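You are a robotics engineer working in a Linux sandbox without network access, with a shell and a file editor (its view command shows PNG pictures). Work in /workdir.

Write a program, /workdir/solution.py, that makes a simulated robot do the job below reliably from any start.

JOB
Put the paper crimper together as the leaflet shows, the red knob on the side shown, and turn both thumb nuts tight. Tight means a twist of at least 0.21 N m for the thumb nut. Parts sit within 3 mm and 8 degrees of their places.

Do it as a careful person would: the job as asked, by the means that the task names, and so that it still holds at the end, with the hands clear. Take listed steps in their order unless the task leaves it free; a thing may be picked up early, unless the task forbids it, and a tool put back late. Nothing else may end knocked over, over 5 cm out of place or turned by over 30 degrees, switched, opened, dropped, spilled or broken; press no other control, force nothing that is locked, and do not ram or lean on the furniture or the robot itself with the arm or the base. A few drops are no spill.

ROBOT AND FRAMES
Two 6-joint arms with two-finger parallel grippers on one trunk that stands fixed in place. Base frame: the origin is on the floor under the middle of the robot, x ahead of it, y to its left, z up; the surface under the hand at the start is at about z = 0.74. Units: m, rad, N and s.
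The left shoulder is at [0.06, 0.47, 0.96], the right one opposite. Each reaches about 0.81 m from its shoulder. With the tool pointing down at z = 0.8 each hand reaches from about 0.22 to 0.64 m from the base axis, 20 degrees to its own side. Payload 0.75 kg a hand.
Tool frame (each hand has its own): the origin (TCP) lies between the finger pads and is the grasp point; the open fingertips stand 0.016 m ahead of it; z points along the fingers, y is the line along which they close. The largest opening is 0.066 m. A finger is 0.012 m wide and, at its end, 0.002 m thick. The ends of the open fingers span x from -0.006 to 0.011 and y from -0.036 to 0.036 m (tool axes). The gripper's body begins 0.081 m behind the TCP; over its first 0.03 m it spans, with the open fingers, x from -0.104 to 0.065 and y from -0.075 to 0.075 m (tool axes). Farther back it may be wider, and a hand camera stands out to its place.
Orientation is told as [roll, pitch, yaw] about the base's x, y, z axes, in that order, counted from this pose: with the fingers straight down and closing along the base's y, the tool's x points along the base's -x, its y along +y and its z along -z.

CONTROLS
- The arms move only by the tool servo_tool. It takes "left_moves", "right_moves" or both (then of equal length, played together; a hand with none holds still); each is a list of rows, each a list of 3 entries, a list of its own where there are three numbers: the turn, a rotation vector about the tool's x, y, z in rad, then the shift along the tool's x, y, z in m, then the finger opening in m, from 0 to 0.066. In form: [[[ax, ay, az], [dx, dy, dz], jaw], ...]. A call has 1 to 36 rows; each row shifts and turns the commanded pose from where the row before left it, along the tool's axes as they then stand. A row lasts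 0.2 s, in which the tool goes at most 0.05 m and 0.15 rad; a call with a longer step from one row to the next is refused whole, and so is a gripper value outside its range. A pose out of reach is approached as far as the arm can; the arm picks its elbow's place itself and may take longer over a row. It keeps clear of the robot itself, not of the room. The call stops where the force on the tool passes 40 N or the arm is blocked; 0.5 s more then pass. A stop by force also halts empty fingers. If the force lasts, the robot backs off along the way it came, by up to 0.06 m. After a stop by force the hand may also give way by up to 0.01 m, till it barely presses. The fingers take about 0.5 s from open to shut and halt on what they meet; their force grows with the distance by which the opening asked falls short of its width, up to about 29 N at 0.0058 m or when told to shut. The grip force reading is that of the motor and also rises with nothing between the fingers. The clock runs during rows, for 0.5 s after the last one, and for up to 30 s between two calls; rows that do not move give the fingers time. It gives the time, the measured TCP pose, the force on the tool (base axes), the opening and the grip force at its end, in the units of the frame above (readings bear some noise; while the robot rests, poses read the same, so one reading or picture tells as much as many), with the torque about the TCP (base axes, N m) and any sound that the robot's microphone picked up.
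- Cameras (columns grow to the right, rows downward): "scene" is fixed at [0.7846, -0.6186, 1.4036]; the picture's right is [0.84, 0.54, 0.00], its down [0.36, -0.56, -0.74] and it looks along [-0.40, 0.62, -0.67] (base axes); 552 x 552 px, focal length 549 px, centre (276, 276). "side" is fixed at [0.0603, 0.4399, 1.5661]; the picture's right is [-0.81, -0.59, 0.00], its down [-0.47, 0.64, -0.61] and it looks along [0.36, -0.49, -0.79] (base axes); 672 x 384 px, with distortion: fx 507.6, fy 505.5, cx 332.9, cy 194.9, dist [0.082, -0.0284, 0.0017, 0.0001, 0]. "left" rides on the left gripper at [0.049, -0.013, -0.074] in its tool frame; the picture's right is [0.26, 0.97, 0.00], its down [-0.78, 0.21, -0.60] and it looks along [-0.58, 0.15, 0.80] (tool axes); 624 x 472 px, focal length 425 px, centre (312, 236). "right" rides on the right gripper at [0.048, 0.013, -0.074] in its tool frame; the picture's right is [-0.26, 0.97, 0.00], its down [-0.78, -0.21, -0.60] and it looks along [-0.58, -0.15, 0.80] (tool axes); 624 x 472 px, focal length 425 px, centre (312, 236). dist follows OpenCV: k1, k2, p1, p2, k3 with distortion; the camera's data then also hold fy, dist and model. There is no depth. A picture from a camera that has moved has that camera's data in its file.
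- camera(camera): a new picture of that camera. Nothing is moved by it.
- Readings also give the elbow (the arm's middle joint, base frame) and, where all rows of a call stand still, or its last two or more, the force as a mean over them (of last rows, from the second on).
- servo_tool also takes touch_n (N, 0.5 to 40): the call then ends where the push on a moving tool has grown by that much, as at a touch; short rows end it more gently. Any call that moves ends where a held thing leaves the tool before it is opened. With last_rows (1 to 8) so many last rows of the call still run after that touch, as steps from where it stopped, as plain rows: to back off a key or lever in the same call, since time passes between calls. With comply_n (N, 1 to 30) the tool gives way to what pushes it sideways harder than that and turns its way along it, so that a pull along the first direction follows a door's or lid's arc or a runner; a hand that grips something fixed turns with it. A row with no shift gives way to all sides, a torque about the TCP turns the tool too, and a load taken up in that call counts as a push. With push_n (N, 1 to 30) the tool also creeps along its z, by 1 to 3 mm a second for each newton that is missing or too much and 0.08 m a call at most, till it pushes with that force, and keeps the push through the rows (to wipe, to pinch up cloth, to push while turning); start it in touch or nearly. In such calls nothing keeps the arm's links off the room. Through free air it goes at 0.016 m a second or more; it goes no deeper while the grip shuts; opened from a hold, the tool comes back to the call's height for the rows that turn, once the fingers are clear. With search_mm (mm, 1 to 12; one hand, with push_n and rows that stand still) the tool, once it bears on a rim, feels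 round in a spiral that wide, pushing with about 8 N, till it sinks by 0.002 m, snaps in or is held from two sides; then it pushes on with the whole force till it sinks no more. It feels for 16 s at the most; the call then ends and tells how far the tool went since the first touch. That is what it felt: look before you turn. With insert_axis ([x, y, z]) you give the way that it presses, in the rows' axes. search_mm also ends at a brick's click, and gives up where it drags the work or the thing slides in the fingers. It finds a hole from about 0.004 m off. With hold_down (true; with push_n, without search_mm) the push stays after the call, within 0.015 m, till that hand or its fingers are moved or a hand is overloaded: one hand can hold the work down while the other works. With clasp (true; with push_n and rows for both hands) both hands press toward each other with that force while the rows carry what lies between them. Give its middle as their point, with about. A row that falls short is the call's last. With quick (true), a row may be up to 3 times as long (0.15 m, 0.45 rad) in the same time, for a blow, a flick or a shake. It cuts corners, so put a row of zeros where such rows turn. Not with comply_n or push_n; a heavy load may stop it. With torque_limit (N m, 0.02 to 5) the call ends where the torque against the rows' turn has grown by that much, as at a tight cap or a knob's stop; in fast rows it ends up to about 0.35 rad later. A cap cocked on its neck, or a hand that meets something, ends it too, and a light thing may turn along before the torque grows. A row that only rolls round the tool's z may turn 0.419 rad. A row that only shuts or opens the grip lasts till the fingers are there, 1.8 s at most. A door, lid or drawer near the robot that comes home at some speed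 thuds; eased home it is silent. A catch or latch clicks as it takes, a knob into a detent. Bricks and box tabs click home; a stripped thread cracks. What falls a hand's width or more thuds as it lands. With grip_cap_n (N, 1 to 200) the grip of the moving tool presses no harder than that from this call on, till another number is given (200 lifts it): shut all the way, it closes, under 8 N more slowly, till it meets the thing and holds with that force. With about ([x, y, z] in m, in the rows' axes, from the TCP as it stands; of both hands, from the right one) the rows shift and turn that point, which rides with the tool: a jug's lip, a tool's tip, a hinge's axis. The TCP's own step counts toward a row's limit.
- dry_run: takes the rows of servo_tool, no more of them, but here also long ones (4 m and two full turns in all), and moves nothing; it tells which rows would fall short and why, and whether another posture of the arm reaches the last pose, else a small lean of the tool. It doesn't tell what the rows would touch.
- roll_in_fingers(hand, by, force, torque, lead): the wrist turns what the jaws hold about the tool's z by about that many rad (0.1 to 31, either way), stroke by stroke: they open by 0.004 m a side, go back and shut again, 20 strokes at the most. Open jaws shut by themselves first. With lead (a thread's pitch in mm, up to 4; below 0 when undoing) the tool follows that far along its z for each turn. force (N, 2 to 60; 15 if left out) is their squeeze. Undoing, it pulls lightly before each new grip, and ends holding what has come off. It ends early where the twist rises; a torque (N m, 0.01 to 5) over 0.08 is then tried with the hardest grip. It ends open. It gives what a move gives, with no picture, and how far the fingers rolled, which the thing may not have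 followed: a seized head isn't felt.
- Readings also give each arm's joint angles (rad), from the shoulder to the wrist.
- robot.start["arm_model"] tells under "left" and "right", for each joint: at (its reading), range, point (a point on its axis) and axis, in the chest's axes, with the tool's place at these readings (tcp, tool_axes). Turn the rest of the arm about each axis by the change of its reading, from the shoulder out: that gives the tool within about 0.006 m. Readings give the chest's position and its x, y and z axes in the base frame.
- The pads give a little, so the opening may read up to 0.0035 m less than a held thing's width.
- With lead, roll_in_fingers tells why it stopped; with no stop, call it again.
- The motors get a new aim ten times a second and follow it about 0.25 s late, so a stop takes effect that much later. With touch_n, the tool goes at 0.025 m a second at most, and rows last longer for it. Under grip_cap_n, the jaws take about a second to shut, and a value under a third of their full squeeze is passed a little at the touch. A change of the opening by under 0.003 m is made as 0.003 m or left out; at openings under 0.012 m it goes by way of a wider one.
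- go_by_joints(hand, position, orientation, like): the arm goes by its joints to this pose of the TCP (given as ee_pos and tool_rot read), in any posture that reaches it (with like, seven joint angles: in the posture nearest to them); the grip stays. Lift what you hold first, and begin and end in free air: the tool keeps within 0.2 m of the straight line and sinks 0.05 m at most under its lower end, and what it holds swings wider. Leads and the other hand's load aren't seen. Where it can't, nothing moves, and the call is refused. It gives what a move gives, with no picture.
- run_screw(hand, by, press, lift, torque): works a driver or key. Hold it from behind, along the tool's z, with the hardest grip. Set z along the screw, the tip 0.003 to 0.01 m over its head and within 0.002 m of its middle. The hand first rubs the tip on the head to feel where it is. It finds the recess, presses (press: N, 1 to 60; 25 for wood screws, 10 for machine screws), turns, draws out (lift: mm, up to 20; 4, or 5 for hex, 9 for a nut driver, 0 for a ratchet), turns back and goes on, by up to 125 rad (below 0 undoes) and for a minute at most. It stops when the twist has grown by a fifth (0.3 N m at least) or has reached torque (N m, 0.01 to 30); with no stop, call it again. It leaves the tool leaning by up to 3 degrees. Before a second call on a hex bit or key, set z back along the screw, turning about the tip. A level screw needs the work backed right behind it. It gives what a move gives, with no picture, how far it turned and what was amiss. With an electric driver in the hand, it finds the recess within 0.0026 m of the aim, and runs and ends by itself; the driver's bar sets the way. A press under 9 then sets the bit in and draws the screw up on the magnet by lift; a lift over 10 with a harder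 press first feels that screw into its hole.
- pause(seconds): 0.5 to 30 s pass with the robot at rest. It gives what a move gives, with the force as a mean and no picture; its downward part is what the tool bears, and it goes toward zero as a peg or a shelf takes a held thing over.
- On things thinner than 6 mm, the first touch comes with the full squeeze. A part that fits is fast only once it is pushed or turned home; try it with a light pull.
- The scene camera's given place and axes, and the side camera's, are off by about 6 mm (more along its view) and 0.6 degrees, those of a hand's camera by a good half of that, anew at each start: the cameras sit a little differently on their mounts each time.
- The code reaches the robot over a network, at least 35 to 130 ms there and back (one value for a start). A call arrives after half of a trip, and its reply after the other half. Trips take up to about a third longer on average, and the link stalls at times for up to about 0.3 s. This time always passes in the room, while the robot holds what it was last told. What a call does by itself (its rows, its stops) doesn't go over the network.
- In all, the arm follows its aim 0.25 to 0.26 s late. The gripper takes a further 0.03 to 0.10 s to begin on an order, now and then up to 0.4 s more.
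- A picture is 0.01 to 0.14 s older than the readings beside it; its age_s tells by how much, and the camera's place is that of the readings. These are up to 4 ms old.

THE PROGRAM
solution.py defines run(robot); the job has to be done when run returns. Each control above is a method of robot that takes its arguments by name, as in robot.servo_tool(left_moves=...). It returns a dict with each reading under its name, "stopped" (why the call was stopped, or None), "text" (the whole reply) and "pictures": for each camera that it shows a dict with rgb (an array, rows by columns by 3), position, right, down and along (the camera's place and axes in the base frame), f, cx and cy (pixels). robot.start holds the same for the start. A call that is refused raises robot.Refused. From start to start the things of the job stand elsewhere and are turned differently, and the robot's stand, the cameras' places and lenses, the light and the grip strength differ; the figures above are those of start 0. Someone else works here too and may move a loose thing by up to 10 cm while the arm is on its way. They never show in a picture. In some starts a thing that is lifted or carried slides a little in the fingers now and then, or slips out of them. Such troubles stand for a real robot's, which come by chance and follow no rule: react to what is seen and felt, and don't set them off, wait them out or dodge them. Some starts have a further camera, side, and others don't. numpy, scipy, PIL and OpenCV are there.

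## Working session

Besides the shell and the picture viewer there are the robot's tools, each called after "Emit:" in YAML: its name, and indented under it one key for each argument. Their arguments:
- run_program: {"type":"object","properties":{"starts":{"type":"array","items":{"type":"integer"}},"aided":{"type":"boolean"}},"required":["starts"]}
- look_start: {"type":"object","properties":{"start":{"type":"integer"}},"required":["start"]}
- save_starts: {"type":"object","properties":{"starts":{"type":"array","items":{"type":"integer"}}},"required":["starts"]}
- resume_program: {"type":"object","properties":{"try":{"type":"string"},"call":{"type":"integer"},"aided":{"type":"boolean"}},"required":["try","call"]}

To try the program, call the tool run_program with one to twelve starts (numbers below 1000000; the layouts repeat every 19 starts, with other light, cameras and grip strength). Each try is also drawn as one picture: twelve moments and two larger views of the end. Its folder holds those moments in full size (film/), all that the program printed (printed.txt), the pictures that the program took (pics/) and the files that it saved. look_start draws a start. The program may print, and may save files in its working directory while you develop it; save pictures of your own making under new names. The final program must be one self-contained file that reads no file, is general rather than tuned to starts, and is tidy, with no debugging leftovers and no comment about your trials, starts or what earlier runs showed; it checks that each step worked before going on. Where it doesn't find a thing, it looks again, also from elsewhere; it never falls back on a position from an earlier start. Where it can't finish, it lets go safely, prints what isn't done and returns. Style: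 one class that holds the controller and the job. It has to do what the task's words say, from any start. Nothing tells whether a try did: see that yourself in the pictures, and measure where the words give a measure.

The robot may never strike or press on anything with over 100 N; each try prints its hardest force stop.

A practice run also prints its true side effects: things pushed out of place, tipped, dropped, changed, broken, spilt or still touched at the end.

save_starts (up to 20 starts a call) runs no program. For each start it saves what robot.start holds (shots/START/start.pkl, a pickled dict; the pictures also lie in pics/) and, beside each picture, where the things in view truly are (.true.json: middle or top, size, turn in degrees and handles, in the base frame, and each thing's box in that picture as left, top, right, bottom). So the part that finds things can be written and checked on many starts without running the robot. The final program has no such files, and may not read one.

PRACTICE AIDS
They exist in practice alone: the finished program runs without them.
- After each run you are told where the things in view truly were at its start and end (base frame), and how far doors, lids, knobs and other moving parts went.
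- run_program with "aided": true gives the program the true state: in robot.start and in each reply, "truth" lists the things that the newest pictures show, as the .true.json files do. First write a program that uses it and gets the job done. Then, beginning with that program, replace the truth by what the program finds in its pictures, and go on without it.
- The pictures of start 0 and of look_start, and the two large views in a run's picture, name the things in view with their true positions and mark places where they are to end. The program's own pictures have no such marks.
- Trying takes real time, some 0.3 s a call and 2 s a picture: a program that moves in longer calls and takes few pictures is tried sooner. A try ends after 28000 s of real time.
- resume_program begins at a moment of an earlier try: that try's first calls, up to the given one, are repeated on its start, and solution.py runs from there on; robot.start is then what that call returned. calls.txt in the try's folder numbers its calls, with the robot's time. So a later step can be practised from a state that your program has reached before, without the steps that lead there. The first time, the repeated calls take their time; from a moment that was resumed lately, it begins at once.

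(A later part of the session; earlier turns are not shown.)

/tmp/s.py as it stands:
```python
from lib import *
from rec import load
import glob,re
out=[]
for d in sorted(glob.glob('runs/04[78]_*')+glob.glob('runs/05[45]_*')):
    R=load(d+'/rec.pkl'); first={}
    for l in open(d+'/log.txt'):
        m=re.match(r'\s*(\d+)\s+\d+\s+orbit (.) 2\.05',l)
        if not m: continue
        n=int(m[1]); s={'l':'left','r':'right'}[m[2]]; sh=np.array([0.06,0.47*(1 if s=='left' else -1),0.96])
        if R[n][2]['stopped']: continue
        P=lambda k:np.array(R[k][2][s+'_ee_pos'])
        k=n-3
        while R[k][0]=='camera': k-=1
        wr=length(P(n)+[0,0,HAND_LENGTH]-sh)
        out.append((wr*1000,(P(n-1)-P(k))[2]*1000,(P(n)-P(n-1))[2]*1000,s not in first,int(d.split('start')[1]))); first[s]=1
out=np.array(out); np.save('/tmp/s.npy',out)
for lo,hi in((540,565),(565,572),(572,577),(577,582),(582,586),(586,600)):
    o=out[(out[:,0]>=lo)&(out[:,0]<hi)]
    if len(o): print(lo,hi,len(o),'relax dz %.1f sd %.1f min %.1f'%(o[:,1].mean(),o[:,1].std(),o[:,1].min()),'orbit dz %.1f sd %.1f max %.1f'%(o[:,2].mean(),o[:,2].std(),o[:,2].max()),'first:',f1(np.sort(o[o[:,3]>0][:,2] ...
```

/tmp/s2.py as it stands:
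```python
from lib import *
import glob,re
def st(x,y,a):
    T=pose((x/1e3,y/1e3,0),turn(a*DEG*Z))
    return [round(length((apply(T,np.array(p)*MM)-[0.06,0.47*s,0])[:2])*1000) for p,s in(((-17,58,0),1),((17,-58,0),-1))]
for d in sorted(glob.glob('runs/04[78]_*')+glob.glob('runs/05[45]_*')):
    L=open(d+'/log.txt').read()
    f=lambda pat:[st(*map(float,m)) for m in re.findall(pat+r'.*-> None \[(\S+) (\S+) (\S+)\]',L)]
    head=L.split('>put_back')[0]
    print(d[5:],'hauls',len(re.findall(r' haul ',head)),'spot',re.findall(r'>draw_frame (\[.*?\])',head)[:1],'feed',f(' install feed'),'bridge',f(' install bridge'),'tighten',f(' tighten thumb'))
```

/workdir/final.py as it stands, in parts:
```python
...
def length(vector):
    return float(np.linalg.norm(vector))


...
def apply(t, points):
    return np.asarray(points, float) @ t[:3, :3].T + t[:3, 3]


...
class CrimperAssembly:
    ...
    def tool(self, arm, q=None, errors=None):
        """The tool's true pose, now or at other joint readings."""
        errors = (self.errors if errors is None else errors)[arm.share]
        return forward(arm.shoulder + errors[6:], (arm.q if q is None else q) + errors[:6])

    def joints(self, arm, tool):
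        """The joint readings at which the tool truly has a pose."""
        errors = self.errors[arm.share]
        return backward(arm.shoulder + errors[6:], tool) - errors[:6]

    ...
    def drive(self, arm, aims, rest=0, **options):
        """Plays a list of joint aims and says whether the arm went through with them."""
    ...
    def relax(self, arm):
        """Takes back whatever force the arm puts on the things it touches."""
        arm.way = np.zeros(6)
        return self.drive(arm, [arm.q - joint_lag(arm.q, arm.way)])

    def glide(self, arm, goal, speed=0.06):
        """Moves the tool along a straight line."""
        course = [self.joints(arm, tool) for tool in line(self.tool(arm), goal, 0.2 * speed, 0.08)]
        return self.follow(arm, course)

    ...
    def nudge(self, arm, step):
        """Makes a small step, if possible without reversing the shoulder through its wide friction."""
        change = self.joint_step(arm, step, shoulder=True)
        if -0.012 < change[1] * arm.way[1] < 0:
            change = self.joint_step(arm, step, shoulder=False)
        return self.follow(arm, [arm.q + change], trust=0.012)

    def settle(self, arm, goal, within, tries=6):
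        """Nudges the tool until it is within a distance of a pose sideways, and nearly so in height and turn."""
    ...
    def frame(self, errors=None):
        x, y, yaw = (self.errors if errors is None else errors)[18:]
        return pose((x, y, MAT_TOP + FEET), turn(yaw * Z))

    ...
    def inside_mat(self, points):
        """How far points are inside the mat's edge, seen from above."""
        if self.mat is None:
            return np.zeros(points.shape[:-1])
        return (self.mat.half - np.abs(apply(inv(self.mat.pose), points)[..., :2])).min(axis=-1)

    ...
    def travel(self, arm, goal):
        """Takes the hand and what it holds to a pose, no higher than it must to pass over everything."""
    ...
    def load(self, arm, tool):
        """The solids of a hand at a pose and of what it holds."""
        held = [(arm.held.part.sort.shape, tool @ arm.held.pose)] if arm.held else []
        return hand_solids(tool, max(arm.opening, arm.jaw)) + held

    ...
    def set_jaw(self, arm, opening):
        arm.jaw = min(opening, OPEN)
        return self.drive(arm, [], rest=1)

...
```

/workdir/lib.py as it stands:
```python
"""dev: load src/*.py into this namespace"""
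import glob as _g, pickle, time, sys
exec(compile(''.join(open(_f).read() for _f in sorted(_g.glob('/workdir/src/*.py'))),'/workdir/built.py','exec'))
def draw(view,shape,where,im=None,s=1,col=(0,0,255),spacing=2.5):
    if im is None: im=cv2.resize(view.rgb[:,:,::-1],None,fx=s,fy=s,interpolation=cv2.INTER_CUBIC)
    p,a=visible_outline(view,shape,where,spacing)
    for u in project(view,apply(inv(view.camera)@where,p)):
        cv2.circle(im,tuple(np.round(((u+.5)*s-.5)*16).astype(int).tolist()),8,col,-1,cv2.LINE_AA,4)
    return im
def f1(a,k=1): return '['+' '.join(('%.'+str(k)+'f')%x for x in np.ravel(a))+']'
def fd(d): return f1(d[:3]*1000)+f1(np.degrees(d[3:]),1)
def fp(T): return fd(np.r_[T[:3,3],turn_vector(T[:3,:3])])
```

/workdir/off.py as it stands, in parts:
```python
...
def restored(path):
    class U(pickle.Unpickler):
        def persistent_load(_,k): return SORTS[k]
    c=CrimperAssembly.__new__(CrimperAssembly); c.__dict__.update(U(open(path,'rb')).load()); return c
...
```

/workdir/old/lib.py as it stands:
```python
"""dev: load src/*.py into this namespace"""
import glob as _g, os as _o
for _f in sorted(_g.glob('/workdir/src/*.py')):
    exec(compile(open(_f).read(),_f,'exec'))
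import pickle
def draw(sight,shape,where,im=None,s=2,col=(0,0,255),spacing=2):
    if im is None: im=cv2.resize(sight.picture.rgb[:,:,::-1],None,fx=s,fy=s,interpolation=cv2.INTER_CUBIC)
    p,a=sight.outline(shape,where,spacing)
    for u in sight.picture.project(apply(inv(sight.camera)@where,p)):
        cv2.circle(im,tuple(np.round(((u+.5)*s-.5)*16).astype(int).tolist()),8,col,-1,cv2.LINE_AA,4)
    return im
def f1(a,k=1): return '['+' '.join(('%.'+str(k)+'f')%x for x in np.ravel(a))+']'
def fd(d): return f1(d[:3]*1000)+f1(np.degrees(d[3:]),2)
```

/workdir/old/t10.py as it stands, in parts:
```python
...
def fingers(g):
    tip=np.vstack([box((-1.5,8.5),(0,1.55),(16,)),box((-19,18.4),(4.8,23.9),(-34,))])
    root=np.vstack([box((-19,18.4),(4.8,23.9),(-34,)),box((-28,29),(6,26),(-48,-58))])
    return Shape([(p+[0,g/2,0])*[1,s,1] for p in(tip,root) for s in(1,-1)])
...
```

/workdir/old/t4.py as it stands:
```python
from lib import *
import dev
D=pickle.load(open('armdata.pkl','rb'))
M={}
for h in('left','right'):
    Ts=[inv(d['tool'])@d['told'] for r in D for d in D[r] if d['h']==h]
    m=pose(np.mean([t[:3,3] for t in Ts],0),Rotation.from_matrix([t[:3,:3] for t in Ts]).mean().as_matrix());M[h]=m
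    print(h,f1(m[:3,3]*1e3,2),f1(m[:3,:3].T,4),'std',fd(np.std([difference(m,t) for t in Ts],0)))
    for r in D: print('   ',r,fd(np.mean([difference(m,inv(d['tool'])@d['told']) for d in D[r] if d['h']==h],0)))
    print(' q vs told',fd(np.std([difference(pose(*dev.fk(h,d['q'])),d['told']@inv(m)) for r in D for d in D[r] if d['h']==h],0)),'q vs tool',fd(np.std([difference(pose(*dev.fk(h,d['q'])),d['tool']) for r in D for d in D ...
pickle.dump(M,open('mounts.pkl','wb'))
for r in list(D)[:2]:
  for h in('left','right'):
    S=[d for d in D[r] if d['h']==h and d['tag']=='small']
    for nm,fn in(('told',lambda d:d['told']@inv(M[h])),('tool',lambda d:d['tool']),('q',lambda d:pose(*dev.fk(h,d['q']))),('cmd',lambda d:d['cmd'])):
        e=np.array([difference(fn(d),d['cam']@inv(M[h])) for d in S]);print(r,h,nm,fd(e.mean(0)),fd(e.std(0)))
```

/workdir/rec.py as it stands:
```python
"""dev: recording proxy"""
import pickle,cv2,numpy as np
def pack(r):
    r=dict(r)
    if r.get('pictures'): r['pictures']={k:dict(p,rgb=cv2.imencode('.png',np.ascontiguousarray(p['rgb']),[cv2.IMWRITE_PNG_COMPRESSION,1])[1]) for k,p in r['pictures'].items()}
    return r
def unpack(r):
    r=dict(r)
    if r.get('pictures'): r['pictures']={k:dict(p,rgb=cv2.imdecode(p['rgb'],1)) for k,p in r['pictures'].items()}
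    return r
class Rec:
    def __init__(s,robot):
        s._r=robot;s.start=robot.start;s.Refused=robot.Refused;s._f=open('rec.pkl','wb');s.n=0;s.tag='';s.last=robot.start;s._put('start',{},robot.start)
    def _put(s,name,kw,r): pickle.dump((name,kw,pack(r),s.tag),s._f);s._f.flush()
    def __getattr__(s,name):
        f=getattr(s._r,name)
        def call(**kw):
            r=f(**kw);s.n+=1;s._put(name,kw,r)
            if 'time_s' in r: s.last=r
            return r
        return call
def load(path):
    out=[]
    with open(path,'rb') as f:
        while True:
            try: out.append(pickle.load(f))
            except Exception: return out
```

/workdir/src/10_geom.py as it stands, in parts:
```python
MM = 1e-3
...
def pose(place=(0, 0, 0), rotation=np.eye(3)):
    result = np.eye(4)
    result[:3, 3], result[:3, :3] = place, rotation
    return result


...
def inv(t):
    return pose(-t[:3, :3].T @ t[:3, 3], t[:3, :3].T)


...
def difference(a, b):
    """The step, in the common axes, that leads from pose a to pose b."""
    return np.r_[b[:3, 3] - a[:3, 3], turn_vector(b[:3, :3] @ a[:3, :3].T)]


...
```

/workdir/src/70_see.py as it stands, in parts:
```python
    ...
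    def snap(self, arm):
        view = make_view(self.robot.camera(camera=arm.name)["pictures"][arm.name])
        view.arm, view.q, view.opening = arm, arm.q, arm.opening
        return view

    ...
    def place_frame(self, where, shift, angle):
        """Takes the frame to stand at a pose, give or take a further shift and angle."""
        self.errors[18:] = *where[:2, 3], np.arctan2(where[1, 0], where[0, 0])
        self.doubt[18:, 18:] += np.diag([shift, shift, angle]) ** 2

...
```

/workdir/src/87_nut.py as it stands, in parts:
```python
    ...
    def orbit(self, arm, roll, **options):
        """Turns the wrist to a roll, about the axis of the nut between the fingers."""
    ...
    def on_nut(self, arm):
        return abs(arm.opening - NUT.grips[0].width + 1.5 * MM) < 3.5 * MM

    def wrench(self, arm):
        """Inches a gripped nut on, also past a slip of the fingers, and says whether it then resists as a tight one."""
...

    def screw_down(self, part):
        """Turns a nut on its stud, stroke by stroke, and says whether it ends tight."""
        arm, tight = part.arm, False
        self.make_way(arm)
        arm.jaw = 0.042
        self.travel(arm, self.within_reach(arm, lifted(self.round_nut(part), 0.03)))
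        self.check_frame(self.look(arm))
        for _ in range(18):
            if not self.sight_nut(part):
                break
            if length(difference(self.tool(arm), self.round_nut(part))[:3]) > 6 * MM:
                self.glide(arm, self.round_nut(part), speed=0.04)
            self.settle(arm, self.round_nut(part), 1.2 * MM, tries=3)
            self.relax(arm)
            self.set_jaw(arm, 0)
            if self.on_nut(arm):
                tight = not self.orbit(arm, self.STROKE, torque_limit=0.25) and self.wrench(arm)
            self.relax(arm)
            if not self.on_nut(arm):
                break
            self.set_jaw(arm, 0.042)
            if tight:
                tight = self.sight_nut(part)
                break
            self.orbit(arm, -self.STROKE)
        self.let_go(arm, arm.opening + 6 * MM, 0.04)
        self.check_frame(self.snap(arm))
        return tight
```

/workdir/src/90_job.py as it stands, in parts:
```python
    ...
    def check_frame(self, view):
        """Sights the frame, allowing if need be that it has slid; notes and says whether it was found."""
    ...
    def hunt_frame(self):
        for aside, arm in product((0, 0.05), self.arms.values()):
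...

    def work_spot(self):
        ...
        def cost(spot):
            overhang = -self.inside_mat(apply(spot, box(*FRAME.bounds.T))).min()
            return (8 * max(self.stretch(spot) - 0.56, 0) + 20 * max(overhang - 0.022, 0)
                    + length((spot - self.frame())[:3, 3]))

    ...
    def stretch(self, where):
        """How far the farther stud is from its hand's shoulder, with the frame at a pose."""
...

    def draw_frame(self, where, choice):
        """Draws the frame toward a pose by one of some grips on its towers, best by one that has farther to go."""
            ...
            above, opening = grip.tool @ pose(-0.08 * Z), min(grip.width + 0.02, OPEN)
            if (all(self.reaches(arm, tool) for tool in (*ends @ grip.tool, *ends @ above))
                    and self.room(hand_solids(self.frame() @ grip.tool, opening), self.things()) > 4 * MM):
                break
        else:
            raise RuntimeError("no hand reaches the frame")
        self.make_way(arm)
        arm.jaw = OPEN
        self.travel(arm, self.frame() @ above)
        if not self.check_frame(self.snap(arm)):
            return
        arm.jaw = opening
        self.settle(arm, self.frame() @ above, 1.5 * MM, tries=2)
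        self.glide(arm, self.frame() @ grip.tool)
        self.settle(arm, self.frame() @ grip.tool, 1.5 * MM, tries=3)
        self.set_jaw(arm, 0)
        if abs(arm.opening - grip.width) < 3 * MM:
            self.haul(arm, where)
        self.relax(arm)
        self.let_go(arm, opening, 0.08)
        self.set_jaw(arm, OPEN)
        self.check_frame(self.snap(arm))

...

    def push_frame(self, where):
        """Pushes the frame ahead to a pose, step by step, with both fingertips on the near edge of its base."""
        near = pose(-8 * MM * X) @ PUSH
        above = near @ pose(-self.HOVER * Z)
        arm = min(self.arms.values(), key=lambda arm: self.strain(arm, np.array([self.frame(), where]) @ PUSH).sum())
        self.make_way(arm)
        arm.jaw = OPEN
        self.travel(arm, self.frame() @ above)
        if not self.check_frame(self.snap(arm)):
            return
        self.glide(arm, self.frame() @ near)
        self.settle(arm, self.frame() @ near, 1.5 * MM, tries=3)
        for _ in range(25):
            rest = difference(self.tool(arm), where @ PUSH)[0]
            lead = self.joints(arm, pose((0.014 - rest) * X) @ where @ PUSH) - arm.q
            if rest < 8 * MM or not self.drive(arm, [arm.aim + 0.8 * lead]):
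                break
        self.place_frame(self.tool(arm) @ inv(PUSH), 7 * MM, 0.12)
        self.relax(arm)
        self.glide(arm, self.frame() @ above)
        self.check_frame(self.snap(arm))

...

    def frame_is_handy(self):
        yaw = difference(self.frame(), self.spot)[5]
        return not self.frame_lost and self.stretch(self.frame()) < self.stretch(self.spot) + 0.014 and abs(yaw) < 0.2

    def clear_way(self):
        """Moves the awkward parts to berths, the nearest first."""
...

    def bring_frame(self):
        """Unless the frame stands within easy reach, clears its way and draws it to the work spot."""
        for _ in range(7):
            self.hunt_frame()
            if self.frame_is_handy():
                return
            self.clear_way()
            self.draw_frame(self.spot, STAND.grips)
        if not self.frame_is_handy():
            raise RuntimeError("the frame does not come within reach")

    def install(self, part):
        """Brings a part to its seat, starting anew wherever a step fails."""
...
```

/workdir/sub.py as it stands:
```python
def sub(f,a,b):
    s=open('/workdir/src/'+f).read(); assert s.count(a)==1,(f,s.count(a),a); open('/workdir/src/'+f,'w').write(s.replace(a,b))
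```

```bash
cd /workdir && cat > /tmp/w.py <<'E'
from off import *
import re
def spot(c,target,allow,w=8):
    def cost(spot):
        overhang = -c.inside_mat(apply(spot, box(*FRAME.bounds.T))).min()
        return (w * max(c.stretch(spot) - target, 0) + 20 * max(overhang - allow, 0) + length((spot - c.frame())[:3, 3]))
    places = product(np.arange(0.3, 0.6, 0.005), np.arange(-0.1, 0.1, 0.005), [MAT_TOP + FEET])
    s=min(map(pose, places), key=cost)
    return '(%.0f,%.0f) s%.0f o%.0f d%.0f'%(s[0,3]*1e3,s[1,3]*1e3,c.stretch(s)*1e3,-c.inside_mat(apply(s, box(*FRAME.bounds.T))).min()*1e3,length((s-c.frame())[:3,3])*1e3)
seen=set()
for d in sorted(glob.glob('runs/04[78]_*')+glob.glob('runs/05[45]_*')):
    n=int(d.split('start')[1])%19
    if n in seen: continue
    seen.add(n)
    f=min(glob.glob(d+'/state_*.pkl'),key=lambda p:int(p.split('_')[-1][:-4]))
    c=restored(f)
    print(n,f1(c.frame()[:2,3]*1e3,0),'s%.0f'%(c.stretch(c.frame())*1e3),'|',spot(c,.56,.022),'|',spot(c,.555,.028),flush=True)
E
./py /tmp/w.py; ./py /tmp/s.py; ./py /tmp/s2.py | cut -c1-200
```

```text
0 [489 -29] s604 | (435,-15) s558 o-71 d55 | (430,-15) s554 o-66 d60
2 [538 34] s667 | (435,-15) s558 o-21 d114 | (430,-15) s554 o-16 d118
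4 [490 74] s660 | (420,0) s558 o-56 d102 | (420,-5) s555 o-56 d105
8 [533 25] s656 | (435,-15) s558 o-29 d106 | (430,-15) s554 o-24 d110
9 [485 -20] s594 | (435,-15) s558 o-76 d50 | (430,-15) s554 o-71 d55
13 [530 25] s654 | (435,-15) s558 o-31 d103 | (430,-15) s554 o-26 d108
18 [479 75] s653 | (410,10) s559 o-56 d95 | (415,0) s555 o-61 d99
6 [533 -20] s628 | (435,-15) s558 o-26 d98 | (430,-15) s554 o-21 d103
11 [486 31] s628 | (435,-15) s558 o-73 d69 | (430,-15) s554 o-68 d73
12 [489 78] s663 | (415,5) s559 o-50 d104 | (420,-5) s555 o-55 d108
14 [529 26] s655 | (435,-15) s558 o-31 d103 | (430,-15) s554 o-26 d108
15 [486 -28] s601 | (435,-15) s558 o-75 d53 | (430,-15) s554 o-70 d58
16 [489 67] s654 | (420,0) s558 o-58 d96 | (420,-5) s555 o-58 d100
1 [592 -19] s676 | (445,-15) s565 o22 d147 | (440,-15) s561 o27 d152
17 [536 76] s693 | (435,-15) s558 o-25 d136 | (430,-15) s554 o-20 d139
3 [485 72] s655 | (415,5) s559 o-57 d97 | (420,-5) s555 o-62 d101
7 [528 72] s685 | (435,-15) s558 o-33 d127 | (430,-15) s554 o-28 d131
10 [589 -23] s671 | (440,-15) s561 o22 d149 | (435,-15) s558 o27 d154
5 [530 31] s659 | (435,-15) s558 o-29 d105 | (430,-15) s554 o-24 d110
540 565 128 relax dz -0.2 sd 1.0 min -4.8 orbit dz -0.2 sd 0.3 max 1.6 first: [0.0 0.1 0.2 1.0 1.6]
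565 572 155 relax dz -0.1 sd 1.4 min -4.7 orbit dz -0.2 sd 0.4 max 2.3 first: [0.0 0.7 1.3 1.5 2.3]
572 577 111 relax dz 0.2 sd 0.8 min -2.1 orbit dz -0.2 sd 0.3 max 2.3 first: [-0.2 -0.2 -0.1 0.0 2.3]
577 582 49 relax dz 1.0 sd 1.6 min -0.9 orbit dz -0.3 sd 0.3 max 0.4 first: [-0.4 -0.4 -0.3 -0.3 0.0]
582 586 18 relax dz 0.0 sd 0.8 min -1.2 orbit dz -0.3 sd 0.3 max 0.5 first: [-0.4 -0.2 0.5]
586 600 11 relax dz -0.8 sd 1.9 min -5.0 orbit dz 0.5 sd 2.0 max 6.3 first: [-0.1 6.3]
047_start114 hauls 2 spot [] feed [[559, 564]] bridge [[559, 563]] tighten [[557, 564], [562, 562], [562, 561], [564, 572]]
047_start116 hauls 2 spot [] feed [[559, 570]] bridge [[559, 570]] tighten [[551, 575], [560, 554], [559, 554], [562, 552]]
047_start118 hauls 1 spot [] feed [[538, 562]] bridge [[538, 562]] tighten [[534, 564], [538, 563], [540, 562], [539, 562]]
047_start122 hauls 1 spot [] feed [[556, 563]] bridge [[556, 563]] tighten [[553, 566], [556, 564], [557, 564], [557, 565]]
047_start123 hauls 2 spot [] feed [[560, 562]] bridge [[561, 562]] tighten [[558, 564], [561, 559], [561, 559], [561, 560]]
047_start127 hauls 1 spot [] feed [[556, 560]] bridge [[556, 562]] tighten [[553, 567], [558, 570], [558, 570], [559, 571]]
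047_start132 hauls 1 spot [] feed [[522, 565]] bridge [[522, 566]] tighten [[520, 568], [529, 559], [529, 560], [530, 559]]
048_start139 hauls 2 spot [] feed [[559, 563]] bridge [[559, 563]] tighten [[556, 565], [559, 562], [559, 563], [560, 564]]
048_start144 hauls 1 spot [] feed [[557, 560]] bridge [[558, 560]] tighten [[555, 562], [558, 561], [556, 562], [557, 561]]
048_start145 hauls 1 spot [] feed [[529, 567]] bridge [[528, 568]] tighten [[528, 569], [530, 569], [530, 569], [530, 569]]
048_start147 hauls 2 spot [] feed [[554, 557]] bridge [[555, 557]] tighten [[547, 563], [549, 558], [549, 558], [550, 558]]
048_start148 hauls 3 spot [] feed [[572, 556]] bridge [[559, 562]] tighten [[537, 588], [559, 555], [556, 556], [557, 556]]
048_start149 hauls 1 spot [] feed [[536, 561]] bridge [[536, 561]] tighten [[536, 561], [541, 557], [541, 557], [542, 556]]
048_start153 hauls 2 spot [] feed [[575, 562]] bridge [[575, 562]] tighten [[573, 566], [580, 562], [567, 567], [572, 564]]
054_start207 hauls 1 spot ['[435 -15 750]'] feed [[556, 564]] bridge [[557, 563]] tighten [[549, 570], [553, 565], [553, 566], [554, 566]]
054_start210 hauls 1 spot ['[445 -15 750]'] feed [[572, 562]] bridge [[571, 562]] tighten [[567, 566], [572, 562], [571, 562], [572, 561]]
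054_start211 hauls 2 spot ['[435 -15 750]'] feed [[558, 561]] bridge [[559, 560]] tighten [[553, 565], [558, 560], [558, 561], [559, 561]]
054_start212 hauls 1 spot ['[415 5 750]'] feed [[530, 567]] bridge [[530, 567]] tighten [[528, 568], [533, 562], [533, 560], [533, 563]]
054_start215 hauls 1 spot ['[435 -15 750]'] feed [[568, 552]] bridge [[569, 552]] tighten [[566, 555], [570, 554], [569, 553], [569, 553]]
054_start216 hauls 1 spot ['[435 -15 750]'] feed [[558, 555]] bridge [[558, 556]] tighten [[556, 558], [562, 553], [561, 554], [562, 554]]
054_start219 hauls 1 spot ['[440 -15 750]'] feed [[565, 561]] bridge [[565, 561]] tighten [[561, 564], [565, 562], [565, 561], [567, 560]]
055_start210 hauls 1 spot ['[445 -15 750]'] feed [[571, 563]] bridge [[571, 562]] tighten [[562, 569], [567, 563], [570, 564], [570, 564]]
055_start213 hauls 1 spot ['[420 0 750]'] feed [[537, 570]] bridge [[537, 570]] tighten [[535, 570], [544, 569], [545, 569], [545, 569]]
055_start214 hauls 1 spot ['[435 -15 750]'] feed [[556, 559]] bridge [[558, 558]] tighten [[555, 559], [561, 553], [560, 554], [561, 555]]
055_start217 hauls 2 spot ['[435 -15 750]'] feed [[560, 561]] bridge [[560, 561]] tighten [[556, 564], [563, 558], [563, 558], [564, 560]]
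055_start226 hauls 1 spot ['[435 -15 750]'] feed [[557, 558]] bridge [[556, 559]] tighten [[552, 563], [557, 553], [558, 552], [558, 552]]
055_start229 hauls 1 spot ['[445 -15 750]'] feed [[578, 563]] bridge [[577, 562]] tighten []
055_start238 hauls 1 spot ['[445 -15 750]'] feed [[566, 564]] bridge [[565, 565]] tighten [[563, 567], [576, 555], [577, 555], [578, 555]]
```

```bash
cd /workdir && ./py -c "
import numpy as np
o=np.load('/tmp/s.npy'); np.set_printoptions(precision=1,suppress=True)
print(o[(o[:,1]<-2.5)|(o[:,2]>1)])
" 2>&1 | tail -40; grep -n "push_frame\|put_back" runs/055_start238/log.txt runs/055_start210/log.txt runs/055_start226/log.txt; sed -n 80,120p devrun.py; cat full.py; cat t4.py
```

```text
[[562.6  -0.5   1.    1.  114. ]
 [570.7  -4.    0.6   0.  123. ]
 [571.2   2.3   2.3   1.  127. ]
 [568.2  -2.9  -0.5   0.  127. ]
 [569.   -2.9   0.    0.  144. ]
 [570.5  -4.    1.5   1.  145. ]
 [587.9  -3.3   1.9   0.  153. ]
 [561.7  -2.6   0.    0.  153. ]
 [542.    0.2   1.6   1.  212. ]
 [541.5  -0.9   1.5   0.  212. ]
 [575.4   0.1   2.3   1.  219. ]
 [568.9  -0.1   1.3   1.  219. ]
 [565.9  -2.6  -0.3   0.  219. ]
 [563.8  -3.9   0.    0.  217. ]
 [587.3  -5.    6.3   1.  229. ]
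 [571.2  -4.7   0.6   0.  238. ]
 [571.6  -3.4   0.6   0.  238. ]
 [566.8  -4.1  -0.1   0.  238. ]
 [561.7  -4.8  -0.6   0.  238. ]
 [559.   -3.9   0.2   0.  238. ]
 [560.4  -2.7   0.    0.  238. ]
 [558.3  -3.5   0.    0.  238. ]]
runs/055_start238/log.txt:814: 616  1034 CHECKPOINT put_back
runs/055_start238/log.txt:815: 616  1034 >put_back [589 -22 750]
runs/055_start238/log.txt:816: 616  1034  >push_frame [589 -24 750]
runs/055_start238/log.txt:824: 633  1057  push_frame [589 -24 750] -> None [491.1 -24.1 0.1]
runs/055_start238/log.txt:825: 633  1057  >push_frame [589 -24 750]
runs/055_start238/log.txt:832: 652  1075  push_frame [589 -24 750] -> None [592.7 -22.7 0.3]
runs/055_start238/log.txt:833: 652  1075 put_back [589 -22 750] -> None [592.7 -22.7 0.3]
runs/055_start210/log.txt:763: 559   994 CHECKPOINT put_back
runs/055_start210/log.txt:764: 559   994 >put_back [591 -19 750]
runs/055_start210/log.txt:765: 559   994  >push_frame [591 -18 750]
runs/055_start210/log.txt:772: 582  1022  push_frame [591 -18 750] -> None [595.4 -13.8 0.5]
runs/055_start210/log.txt:773: 582  1022 put_back [591 -19 750] -> None [595.4 -13.8 0.5]
runs/055_start226/log.txt:776: 567   983 CHECKPOINT put_back
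runs/055_start226/log.txt:777: 567   983 >put_back [538 72 750]
runs/055_start226/log.txt:795: 585  1013  >push_frame [538 68 750]
runs/055_start226/log.txt:802: 606  1038  push_frame [538 68 750] -> None [541.3 68.2 -0.4]
runs/055_start226/log.txt:803: 606  1038 put_back [538 72 750] -> None [541.3 68.2 -0.4]
def start(robot,state=None):
    r=Rec(robot)
    if state:
        c=Dev.__new__(Dev); c.robot=r; c.restore(state); c.read(robot.start)
    else:
        Dev.n0=0; c=Dev(r)
    return c
wrap('push_frame',lambda s,*_:f1(s.errors[18:]*[1000,1000,57.3]),enter=True)
wrap('haul',lambda s,a,*_:'jaw %.1f grip %.0f frame %s'%(a.opening*1000,s.robot.last[a.name+'_grasp_force'] if a.name+'_grasp_force' in s.robot.last else -1,f1(s.errors[18:]*[1000,1000,57.3])))
import sys; sys.path.insert(0,'/workdir')
from devrun import *
def run(robot):
    start(robot).run()
from lib import *
from rec import load,unpack
import sys
R=load(sys.argv[1]+'/rec.pkl')
for n in range(int(sys.argv[2]),int(sys.argv[3])):
    name,kw,r=R[n][:3]
    if name=='camera': continue
    s=sys.argv[4]
    print(n,name,np.round(np.array(r[s+'_ee_pos'])*1000),np.round(np.degrees(r[s+'_tool_rot'])),r[s+'_opening'],r[s+'_grasp_force'],r[s+'_wrist_force'],r[s+'_wrist_torque'])
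```

```bash
cd /workdir && sed -n 765,773p runs/055_start210/log.txt; for a in left right; do ./py t4.py runs/055_start210 560 583 $a | cut -c1-110 | awk 'NR>3' | head -22; done | awk '!seen[$3$4$5]++' | head -50
```

```text
 559   994  >push_frame [591 -18 750]
 561  1004   travel r [324 -12 825] -> True [0.0 -1.6 -1.2][-0.4 -0.1 0.4]
 562  1004   sight_frame  -> m0.92 n374 [0.3 0.6 1.0][0.1 -0.1 -0.2] 
 563  1006   glide r [352 -13 772] -> True [1.3 0.3 -0.7][-0.1 -0.0 0.3]
 563  1006   settle r [352 -13 772] 0.0015 -> True [1.3 0.3 -0.7][-0.1 -0.0 0.3]
 581  1022   glide r [466 -17 825] -> True [0.4 -1.5 -0.4][-0.2 -0.2 0.2]
 582  1022   sight_frame  -> m0.91 n367 [4.2 1.1 -1.4][-0.1 0.1 -0.3] 
 582  1022  push_frame [591 -18 750] -> None [595.4 -13.8 0.5]
 582  1022 put_back [591 -19 750] -> None [595.4 -13.8 0.5]
564 servo_tool [239. 421. 998.] [0. 0. 0.] 0.048 0.1 [-0.1, 0.0, 0.0] [0.01, -0.03, 0.0]
564 servo_tool [360. -18. 778.] [ -3. -30.   2.] 0.066 0.2 [-5.2, 0.8, 2.2] [-0.15, -0.02, -0.25]
565 servo_tool [360. -18. 774.] [ -3. -29.   2.] 0.0658 0.0 [-10.6, 4.3, 1.2] [-0.14, 0.08, -0.45]
566 servo_tool [365. -23. 773.] [ -3. -29.   2.] 0.066 0.0 [-13.8, 3.6, 1.4] [0.06, 0.25, -0.52]
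567 servo_tool [372. -27. 773.] [ -5. -29.   5.] 0.066 0.1 [-19.4, -4.3, 1.4] [0.13, 0.26, -0.01]
568 servo_tool [382. -27. 777.] [ -5. -30.   4.] 0.066 0.1 [-21.1, -8.8, 1.8] [0.05, 0.09, 0.02]
569 servo_tool [393. -26. 778.] [ -4. -30.   4.] 0.066 0.1 [-20.5, -10.4, 1.5] [0.16, 0.06, 0.43]
570 servo_tool [404. -26. 776.] [ -4. -30.   3.] 0.066 0.1 [-22.1, -10.0, 2.1] [0.15, 0.14, 0.14]
571 servo_tool [415. -28. 775.] [ -4. -29.   3.] 0.066 0.0 [-21.9, -9.3, 1.9] [-0.04, 0.22, 0.06]
572 servo_tool [432. -30. 777.] [ -4. -29.   2.] 0.066 0.1 [-16.9, -9.6, 2.4] [0.21, 0.22, 0.12]
573 servo_tool [438. -24. 775.] [ -4. -29.   3.] 0.066 0.1 [-21.8, -9.7, 1.5] [0.13, 0.08, 0.12]
574 servo_tool [456. -30. 778.] [ -4. -29.   3.] 0.066 0.0 [-16.5, -4.9, 2.1] [-0.16, 0.2, -0.04]
575 servo_tool [460. -23. 774.] [ -4. -29.   3.] 0.066 0.0 [-21.5, -11.0, 3.2] [0.16, 0.28, 0.15]
576 servo_tool [471. -26. 775.] [ -4. -29.   3.] 0.066 0.0 [-22.0, -11.2, 1.7] [0.19, 0.05, 0.24]
577 servo_tool [483. -28. 777.] [ -5. -29.   3.] 0.066 0.2 [-21.7, -11.1, 3.8] [0.2, 0.39, 0.26]
578 servo_tool [492. -26. 773.] [ -4. -29.   3.] 0.066 0.1 [-25.7, -11.8, 3.2] [0.12, 0.19, 0.1]
579 servo_tool [501. -24. 774.] [ -4. -29.   3.] 0.066 0.1 [-27.5, -12.2, 2.9] [0.16, 0.39, 0.38]
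580 servo_tool [503. -26. 774.] [ -4. -29.   2.] 0.066 0.0 [5.8, 9.1, -1.6] [-0.14, 0.11, -0.08]
581 servo_tool [465. -24. 829.] [ -4. -29.   2.] 0.066 0.1 [8.0, 11.2, -3.2] [0.07, -0.02, 0.01]
```

```bash
cd /workdir && cp -r src bak/src_055 && cat > e.py <<'E'
from sub import sub
sub('90_job.py','''    def push_frame(self, where):
        """Pushes the frame ahead to a pose, step by step, with both fingertips on the near edge of its base."""
        near = pose(-8 * MM * X) @ PUSH
        above = near @ pose(-self.HOVER * Z)
''','''    def short_of_base(self, where, back=0.0):
        """The tool pose from which a straight push ahead takes the frame to a pose, drawn back along the fingers."""
        ahead, yaw = difference(self.frame(), where)[[0, 5]]
        return pose(-(ahead + 8 * MM + 0.05 * abs(yaw)) * X) @ where @ PUSH @ pose(-back * Z)

    def push_frame(self, where):
        """Pushes the frame ahead to a pose, step by step, with both fingertips on the near edge of its base."""
''')
sub('90_job.py','''        self.travel(arm, self.frame() @ above)
        if not self.check_frame(self.snap(arm)):
            return
        self.glide(arm, self.frame() @ near)
        self.settle(arm, self.frame() @ near, 1.5 * MM, tries=3)
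        for _ in range(25):
            rest = difference(self.tool(arm), where @ PUSH)[0]
            lead = self.joints(arm, pose((0.014 - rest) * X) @ where @ PUSH) - arm.q
            if rest < 8 * MM or not self.drive(arm, [arm.aim + 0.8 * lead]):
                break
        self.place_frame(self.tool(arm) @ inv(PUSH), 7 * MM, 0.12)
        self.relax(arm)
        self.glide(arm, self.frame() @ above)
''','''        self.travel(arm, self.short_of_base(where, self.HOVER))
        if not self.check_frame(self.snap(arm)):
            return
        self.glide(arm, self.short_of_base(where))
        self.settle(arm, self.short_of_base(where), 1.5 * MM, tries=3)
        for _ in range(25):
            rest, _, sag = difference(self.tool(arm), where @ PUSH)[:3]
            lead = self.joints(arm, pose((0.014 - rest) * X) @ where @ PUSH) - arm.q
            if rest < 8 * MM or abs(sag) > 8 * MM or not self.drive(arm, [arm.aim + 0.8 * lead]):
                break
        if rest < difference(self.frame(), where)[0]:
            self.place_frame(pose(-rest * X) @ where, 7 * MM, 0.12)
        self.relax(arm)
        self.glide(arm, self.short_of_base(where, self.HOVER))
''')
sub('90_job.py','''- 0.56, 0) + 20 * max(overhang - 0.022, 0)''','''- 0.555, 0) + 20 * max(overhang - 0.028, 0)''')
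sub('90_job.py','''    def frame_is_handy(self):
        yaw = difference(self.frame(), self.spot)[5]
        return not self.frame_lost and self.stretch(self.frame()) < self.stretch(self.spot) + 0.014 and abs(yaw) < 0.2
''','''    def frame_is_handy(self, slack):
        yaw = difference(self.frame(), self.spot)[5]
        return not self.frame_lost and self.stretch(self.frame()) < self.stretch(self.spot) + slack and abs(yaw) < 0.2
''')
sub('90_job.py','''    def bring_frame(self):
        """Unless the frame stands within easy reach, clears its way and draws it to the work spot."""
        for _ in range(7):
            self.hunt_frame()
            if self.frame_is_handy():
                return
            self.clear_way()
            self.draw_frame(self.spot, STAND.grips)
        if not self.frame_is_handy():
            raise RuntimeError("the frame does not come within reach")
''','''    def bring_frame(self, slack=0.018):
        """Unless the frame stands within easy reach, give or take a slack, clears its way and draws it nearer."""
        for attempt in range(7):
            self.hunt_frame()
            if self.frame_is_handy(slack + attempt * MM):
                return
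            self.clear_way()
            self.draw_frame(self.spot, STAND.grips)
        if not self.frame_is_handy(0.025):
            raise RuntimeError("the frame does not come within reach")
''')
sub('90_job.py','''        self.clear_way()
        for part in self.parts:
            self.install(part)''','''        self.clear_way()
        self.bring_frame(slack=0.009)
        for part in self.parts:
            self.install(part)''')
sub('87_nut.py','''            self.set_jaw(arm, 0)
            if self.on_nut(arm):
                tight = not self.orbit(arm, self.STROKE, torque_limit=0.25) and self.wrench(arm)
            self.relax(arm)
''','''            self.set_jaw(arm, 0)
            tight = self.on_nut(arm) and self.stroke(arm)
            self.relax(arm)
''')
sub('87_nut.py','''    def screw_down(self, part):''','''    def stroke(self, arm):
        """Turns a gripped nut on by one stroke, which must not leave it lifted, and says whether it is then tight."""
        level = self.tool(arm)[2, 3]
        if not self.orbit(arm, self.STROKE, torque_limit=0.25):
            return self.wrench(arm)
        for _ in range(2):
            if (rise := self.tool(arm)[2, 3] - level) > 2.5 * MM:
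                self.nudge(arm, np.r_[-rise * Z, 0, 0, 0])
        return False

    def screw_down(self, part):''')
E
python e.py && ./build dev; grep -n "def place_frame" -A14 src/70_see.py; grep -n "def difference" -A5 src/10_geom.py; sed -n '/>install thumb/,$p' runs/055_start229/log.txt | head -70 | cut -c1-140
```

```text
1615 lines
40:    def place_frame(self, where, shift, angle):
41-        """Takes the frame to stand at a pose, give or take a further shift and angle."""
42-        self.errors[18:] = *where[:2, 3], np.arctan2(where[1, 0], where[0, 0])
43-        self.doubt[18:, 18:] += np.diag([shift, shift, angle]) ** 2
44-
45-    def landmark(self, view):
46-        """Screens a view for sighting the frame; gives the frame's solid, joined by its parts if they hide it."""
47-        others = self.loose() + self.load(view.arm, self.tool(view.arm, view.q))[3:]
48-        self.orient(view, others + self.seated())
49-        if len(visible_outline(view, FRAME, self.frame(), 3.0)[0]) > 100:
50-            return FRAME
51-        self.orient(view, others + [thing for thing in self.seated() if thing[0] is NUT.shape])
52-        return self.crimper
53-
54-    def sight_frame(self, view, near=None, least=0.55):
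67:def difference(a, b):
68-    """The step, in the common axes, that leads from pose a to pose b."""
69-    return np.r_[b[:3, 3] - a[:3, 3], turn_vector(b[:3, :3] @ a[:3, :3].T)]
70-
71-
72-def displaced(t, step):
 279   468 >install thumb.l
 279   468  plan l thumb.l   -> plan c0.02 lean 0>0 at [402 350 756] 
 279   468  >take l thumb.l  
 279   468    plan l thumb.l   -> plan c0.02 lean 0>0 at [402 350 756] 
 280   474    travel l [406 349 832] -> True [-0.7 -0.6 -1.5][-0.0 0.2 0.0]
 281   474    relocate thumb.l  -> True [401.2 349.7 756.1][0.3 0.0 -12.3]
 281   474    plan l thumb.l   -> plan c0.03 lean 0>0 at [401 350 756] 
 281   474   hover l thumb.l   -> plan c0.03 lean 0>0 at [401 350 756] 
 282   476    glide l [405 349 786] -> True [-1.2 0.4 0.4][0.1 -0.2 -0.2]
 283   476    relocate thumb.l  -> True [401.5 349.8 755.8][0.3 0.1 -12.2]
 284   477    glide l [405 349 771] -> True [0.1 2.1 -0.6][0.2 0.1 0.3]
 285   478    settle l [405 349 771] 0.0012 -> True [0.1 0.5 0.9][-0.2 0.1 0.1]
 285   478   close_in l thumb.l plan c0.03 lean 0>0 at [401 350 756] -> True 
 286   479   set_jaw l 0 -> True 26.0
 287   480   glide l [405 349 805] -> True [-0.3 -1.5 0.8][0.0 -0.0 -0.1]
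 288   480   inspect l  2.5000 -> True [3.6 0.0 14.4][1.1 179.8 0.7]
 288   480     fit m0.93 n287 [-0.6 0.0 -0.5][-0.4 -0.2 0.7] f0.95 s0.97
 288   480  take l thumb.l   -> plan c0.03 lean 0>0 at [401 350 756] 
 288   480  >insert thumb.l [0 0 0]
 289   486    travel l [448 38 901] -> True [-0.2 1.2 -0.1][0.1 -0.1 -0.1]
 290   486    inspect l  1.2000 -> True [3.6 0.0 14.5][1.3 179.7 0.9]
 290   486      fit m0.92 n289 [0.0 -0.0 -0.0][-0.2 -0.1 0.1] f0.95 s0.97
 290   486    sight_frame  -> m0.78 n146 [0.9 0.8 0.7][-0.0 -0.1 0.1] 
 291   487    glide l [448 38 893] -> True [0.9 0.4 0.1][0.0 -0.0 -0.0]
 293   489    settle l [448 38 892] 0.0008 -> False [0.8 0.3 -3.1][0.2 0.2 -0.1]
 293   489   line_up thumb.l [0 0 0] -> True 
 294   490    glide l [448 38 880] -> True [0.3 0.3 -2.7][-0.0 0.2 0.4]
 295   491   lower thumb.l [0 0 0] -> True 
 296   493    set_jaw l 0.0330 -> True 33.2
 297   494    glide l [440 46 919] -> True [-0.2 -1.7 -0.8][0.3 0.2 -0.1]
 297   494   let_go l 0.0330 0.0400 -> None 
 298   494    sight_frame  -> m0.71 n164 [0.1 -0.2 0.1][-0.0 -0.0 0.2] 
 298   494   check_seat thumb.l -> True 
 298   494     fit m0.74 n230 [-0.8 -0.2 -0.2][0.0 -0.1 0.6] f0.96 s0.95
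 298   494  insert thumb.l [0 0 0] -> True 
 298   494 install thumb.l -> None [454.8 -19.2 -7.1]
 298   494 CHECKPOINT tighten
 298   494 >tighten thumb.l 0.1153
 299   500  travel l [445 46 911] -> True [3.1 -3.0 -0.6][-0.8 -0.7 -0.2]
 300   500  sight_frame  -> m0.79 n73 [-0.0 0.0 -0.2][0.0 0.0 0.0] 
 301   500  sight_nut thumb.l -> True z 115.6 frame [454.0 -19.0 -7.1]
 302   502  glide l [446 44 881] -> True [-0.6 -2.5 4.6][-0.1 -0.4 -0.4]
 303   503  settle l [446 44 881] 0.0012 -> True [0.7 -0.9 1.7][-0.1 -0.3 -0.1]
 305   504  set_jaw l 0 -> True 26.4
 306   511  orbit l 2.0500 -> True jaw 26.4 T -0.01 z 131.6
 308   514  set_jaw l 0.0420 -> True 42.2
 309   520  orbit l -2.0500 -> True jaw 42.2 T -0.02 z 135.0
 310   520  sight_nut thumb.l -> False z 115.6 frame [454.0 -19.0 -7.1]
 311   522   set_jaw l 0.0482 -> True 48.4
 312   524   glide l [442 45 922] -> True [0.5 -0.8 -1.3][0.3 0.3 -0.3]
 312   524  let_go l 0.0482 0.0400 -> None 
 313   524  sight_frame  -> m0.75 n106 [-1.3 0.9 0.1][0.0 0.0 1.2] 
 314   526  travel l [443 45 911] -> True [-0.0 0.5 -4.7][0.5 0.4 -0.2]
 315   526  sight_frame  -> m0.85 n125 [-0.2 0.2 0.0][0.0 -0.0 0.1] 
 316   526  sight_nut thumb.l -> False z 115.6 frame [452.9 -18.0 -5.8]
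 317   527   set_jaw l 0.0482 -> True 48.4
 318   528   glide l [435 53 955] -> True [-0.9 -1.8 0.8][0.3 0.1 -0.1]
 318   528  let_go l 0.0482 0.0400 -> None 
 319   528  sight_frame  -> None 
 319   528  sight_frame  -> None 
 320   533   travel l [240 420 1000] -> True [0.9 1.1 -0.9][-0.1 -0.2 -0.4]
 322   535   glide l [240 340 980] -> True [0.7 -1.7 0.7][-0.1 -0.2 -0.2]
 324   538   glide l [240 100 980] -> True [-0.2 -1.1 -2.7][-0.1 0.0 -0.1]
 326   540   glide l [360 170 950] -> True [0.2 0.1 -1.7][-0.0 -0.2 -0.2]
 328   543   glide l [420 400 970] -> True [0.9 0.8 1.5][0.0 0.3 0.0]
 330   545   glide l [450 240 960] -> True [0.5 1.9 -1.1][0.1 0.2 0.1]
 332   548   travel l [358 100 960] -> True [0.3 1.3 -0.3][0.2 0.0 0.2]
 333   548  sweep l 0 ->  
 333   548   sight_frame  -> m0.95 n249 [1.0 -0.2 -0.1][0.0 0.0 0.3] 
 333   548   sight_frame  -> m0.94 n254 [0.0 -0.0 -0.1][0.0 0.0 -0.0] 
```

```bash
cd /workdir; cat solution.py
```

```text
import sys; sys.path.insert(0,'/workdir')
from devrun import *
def run(robot):
    start(robot).run()
```

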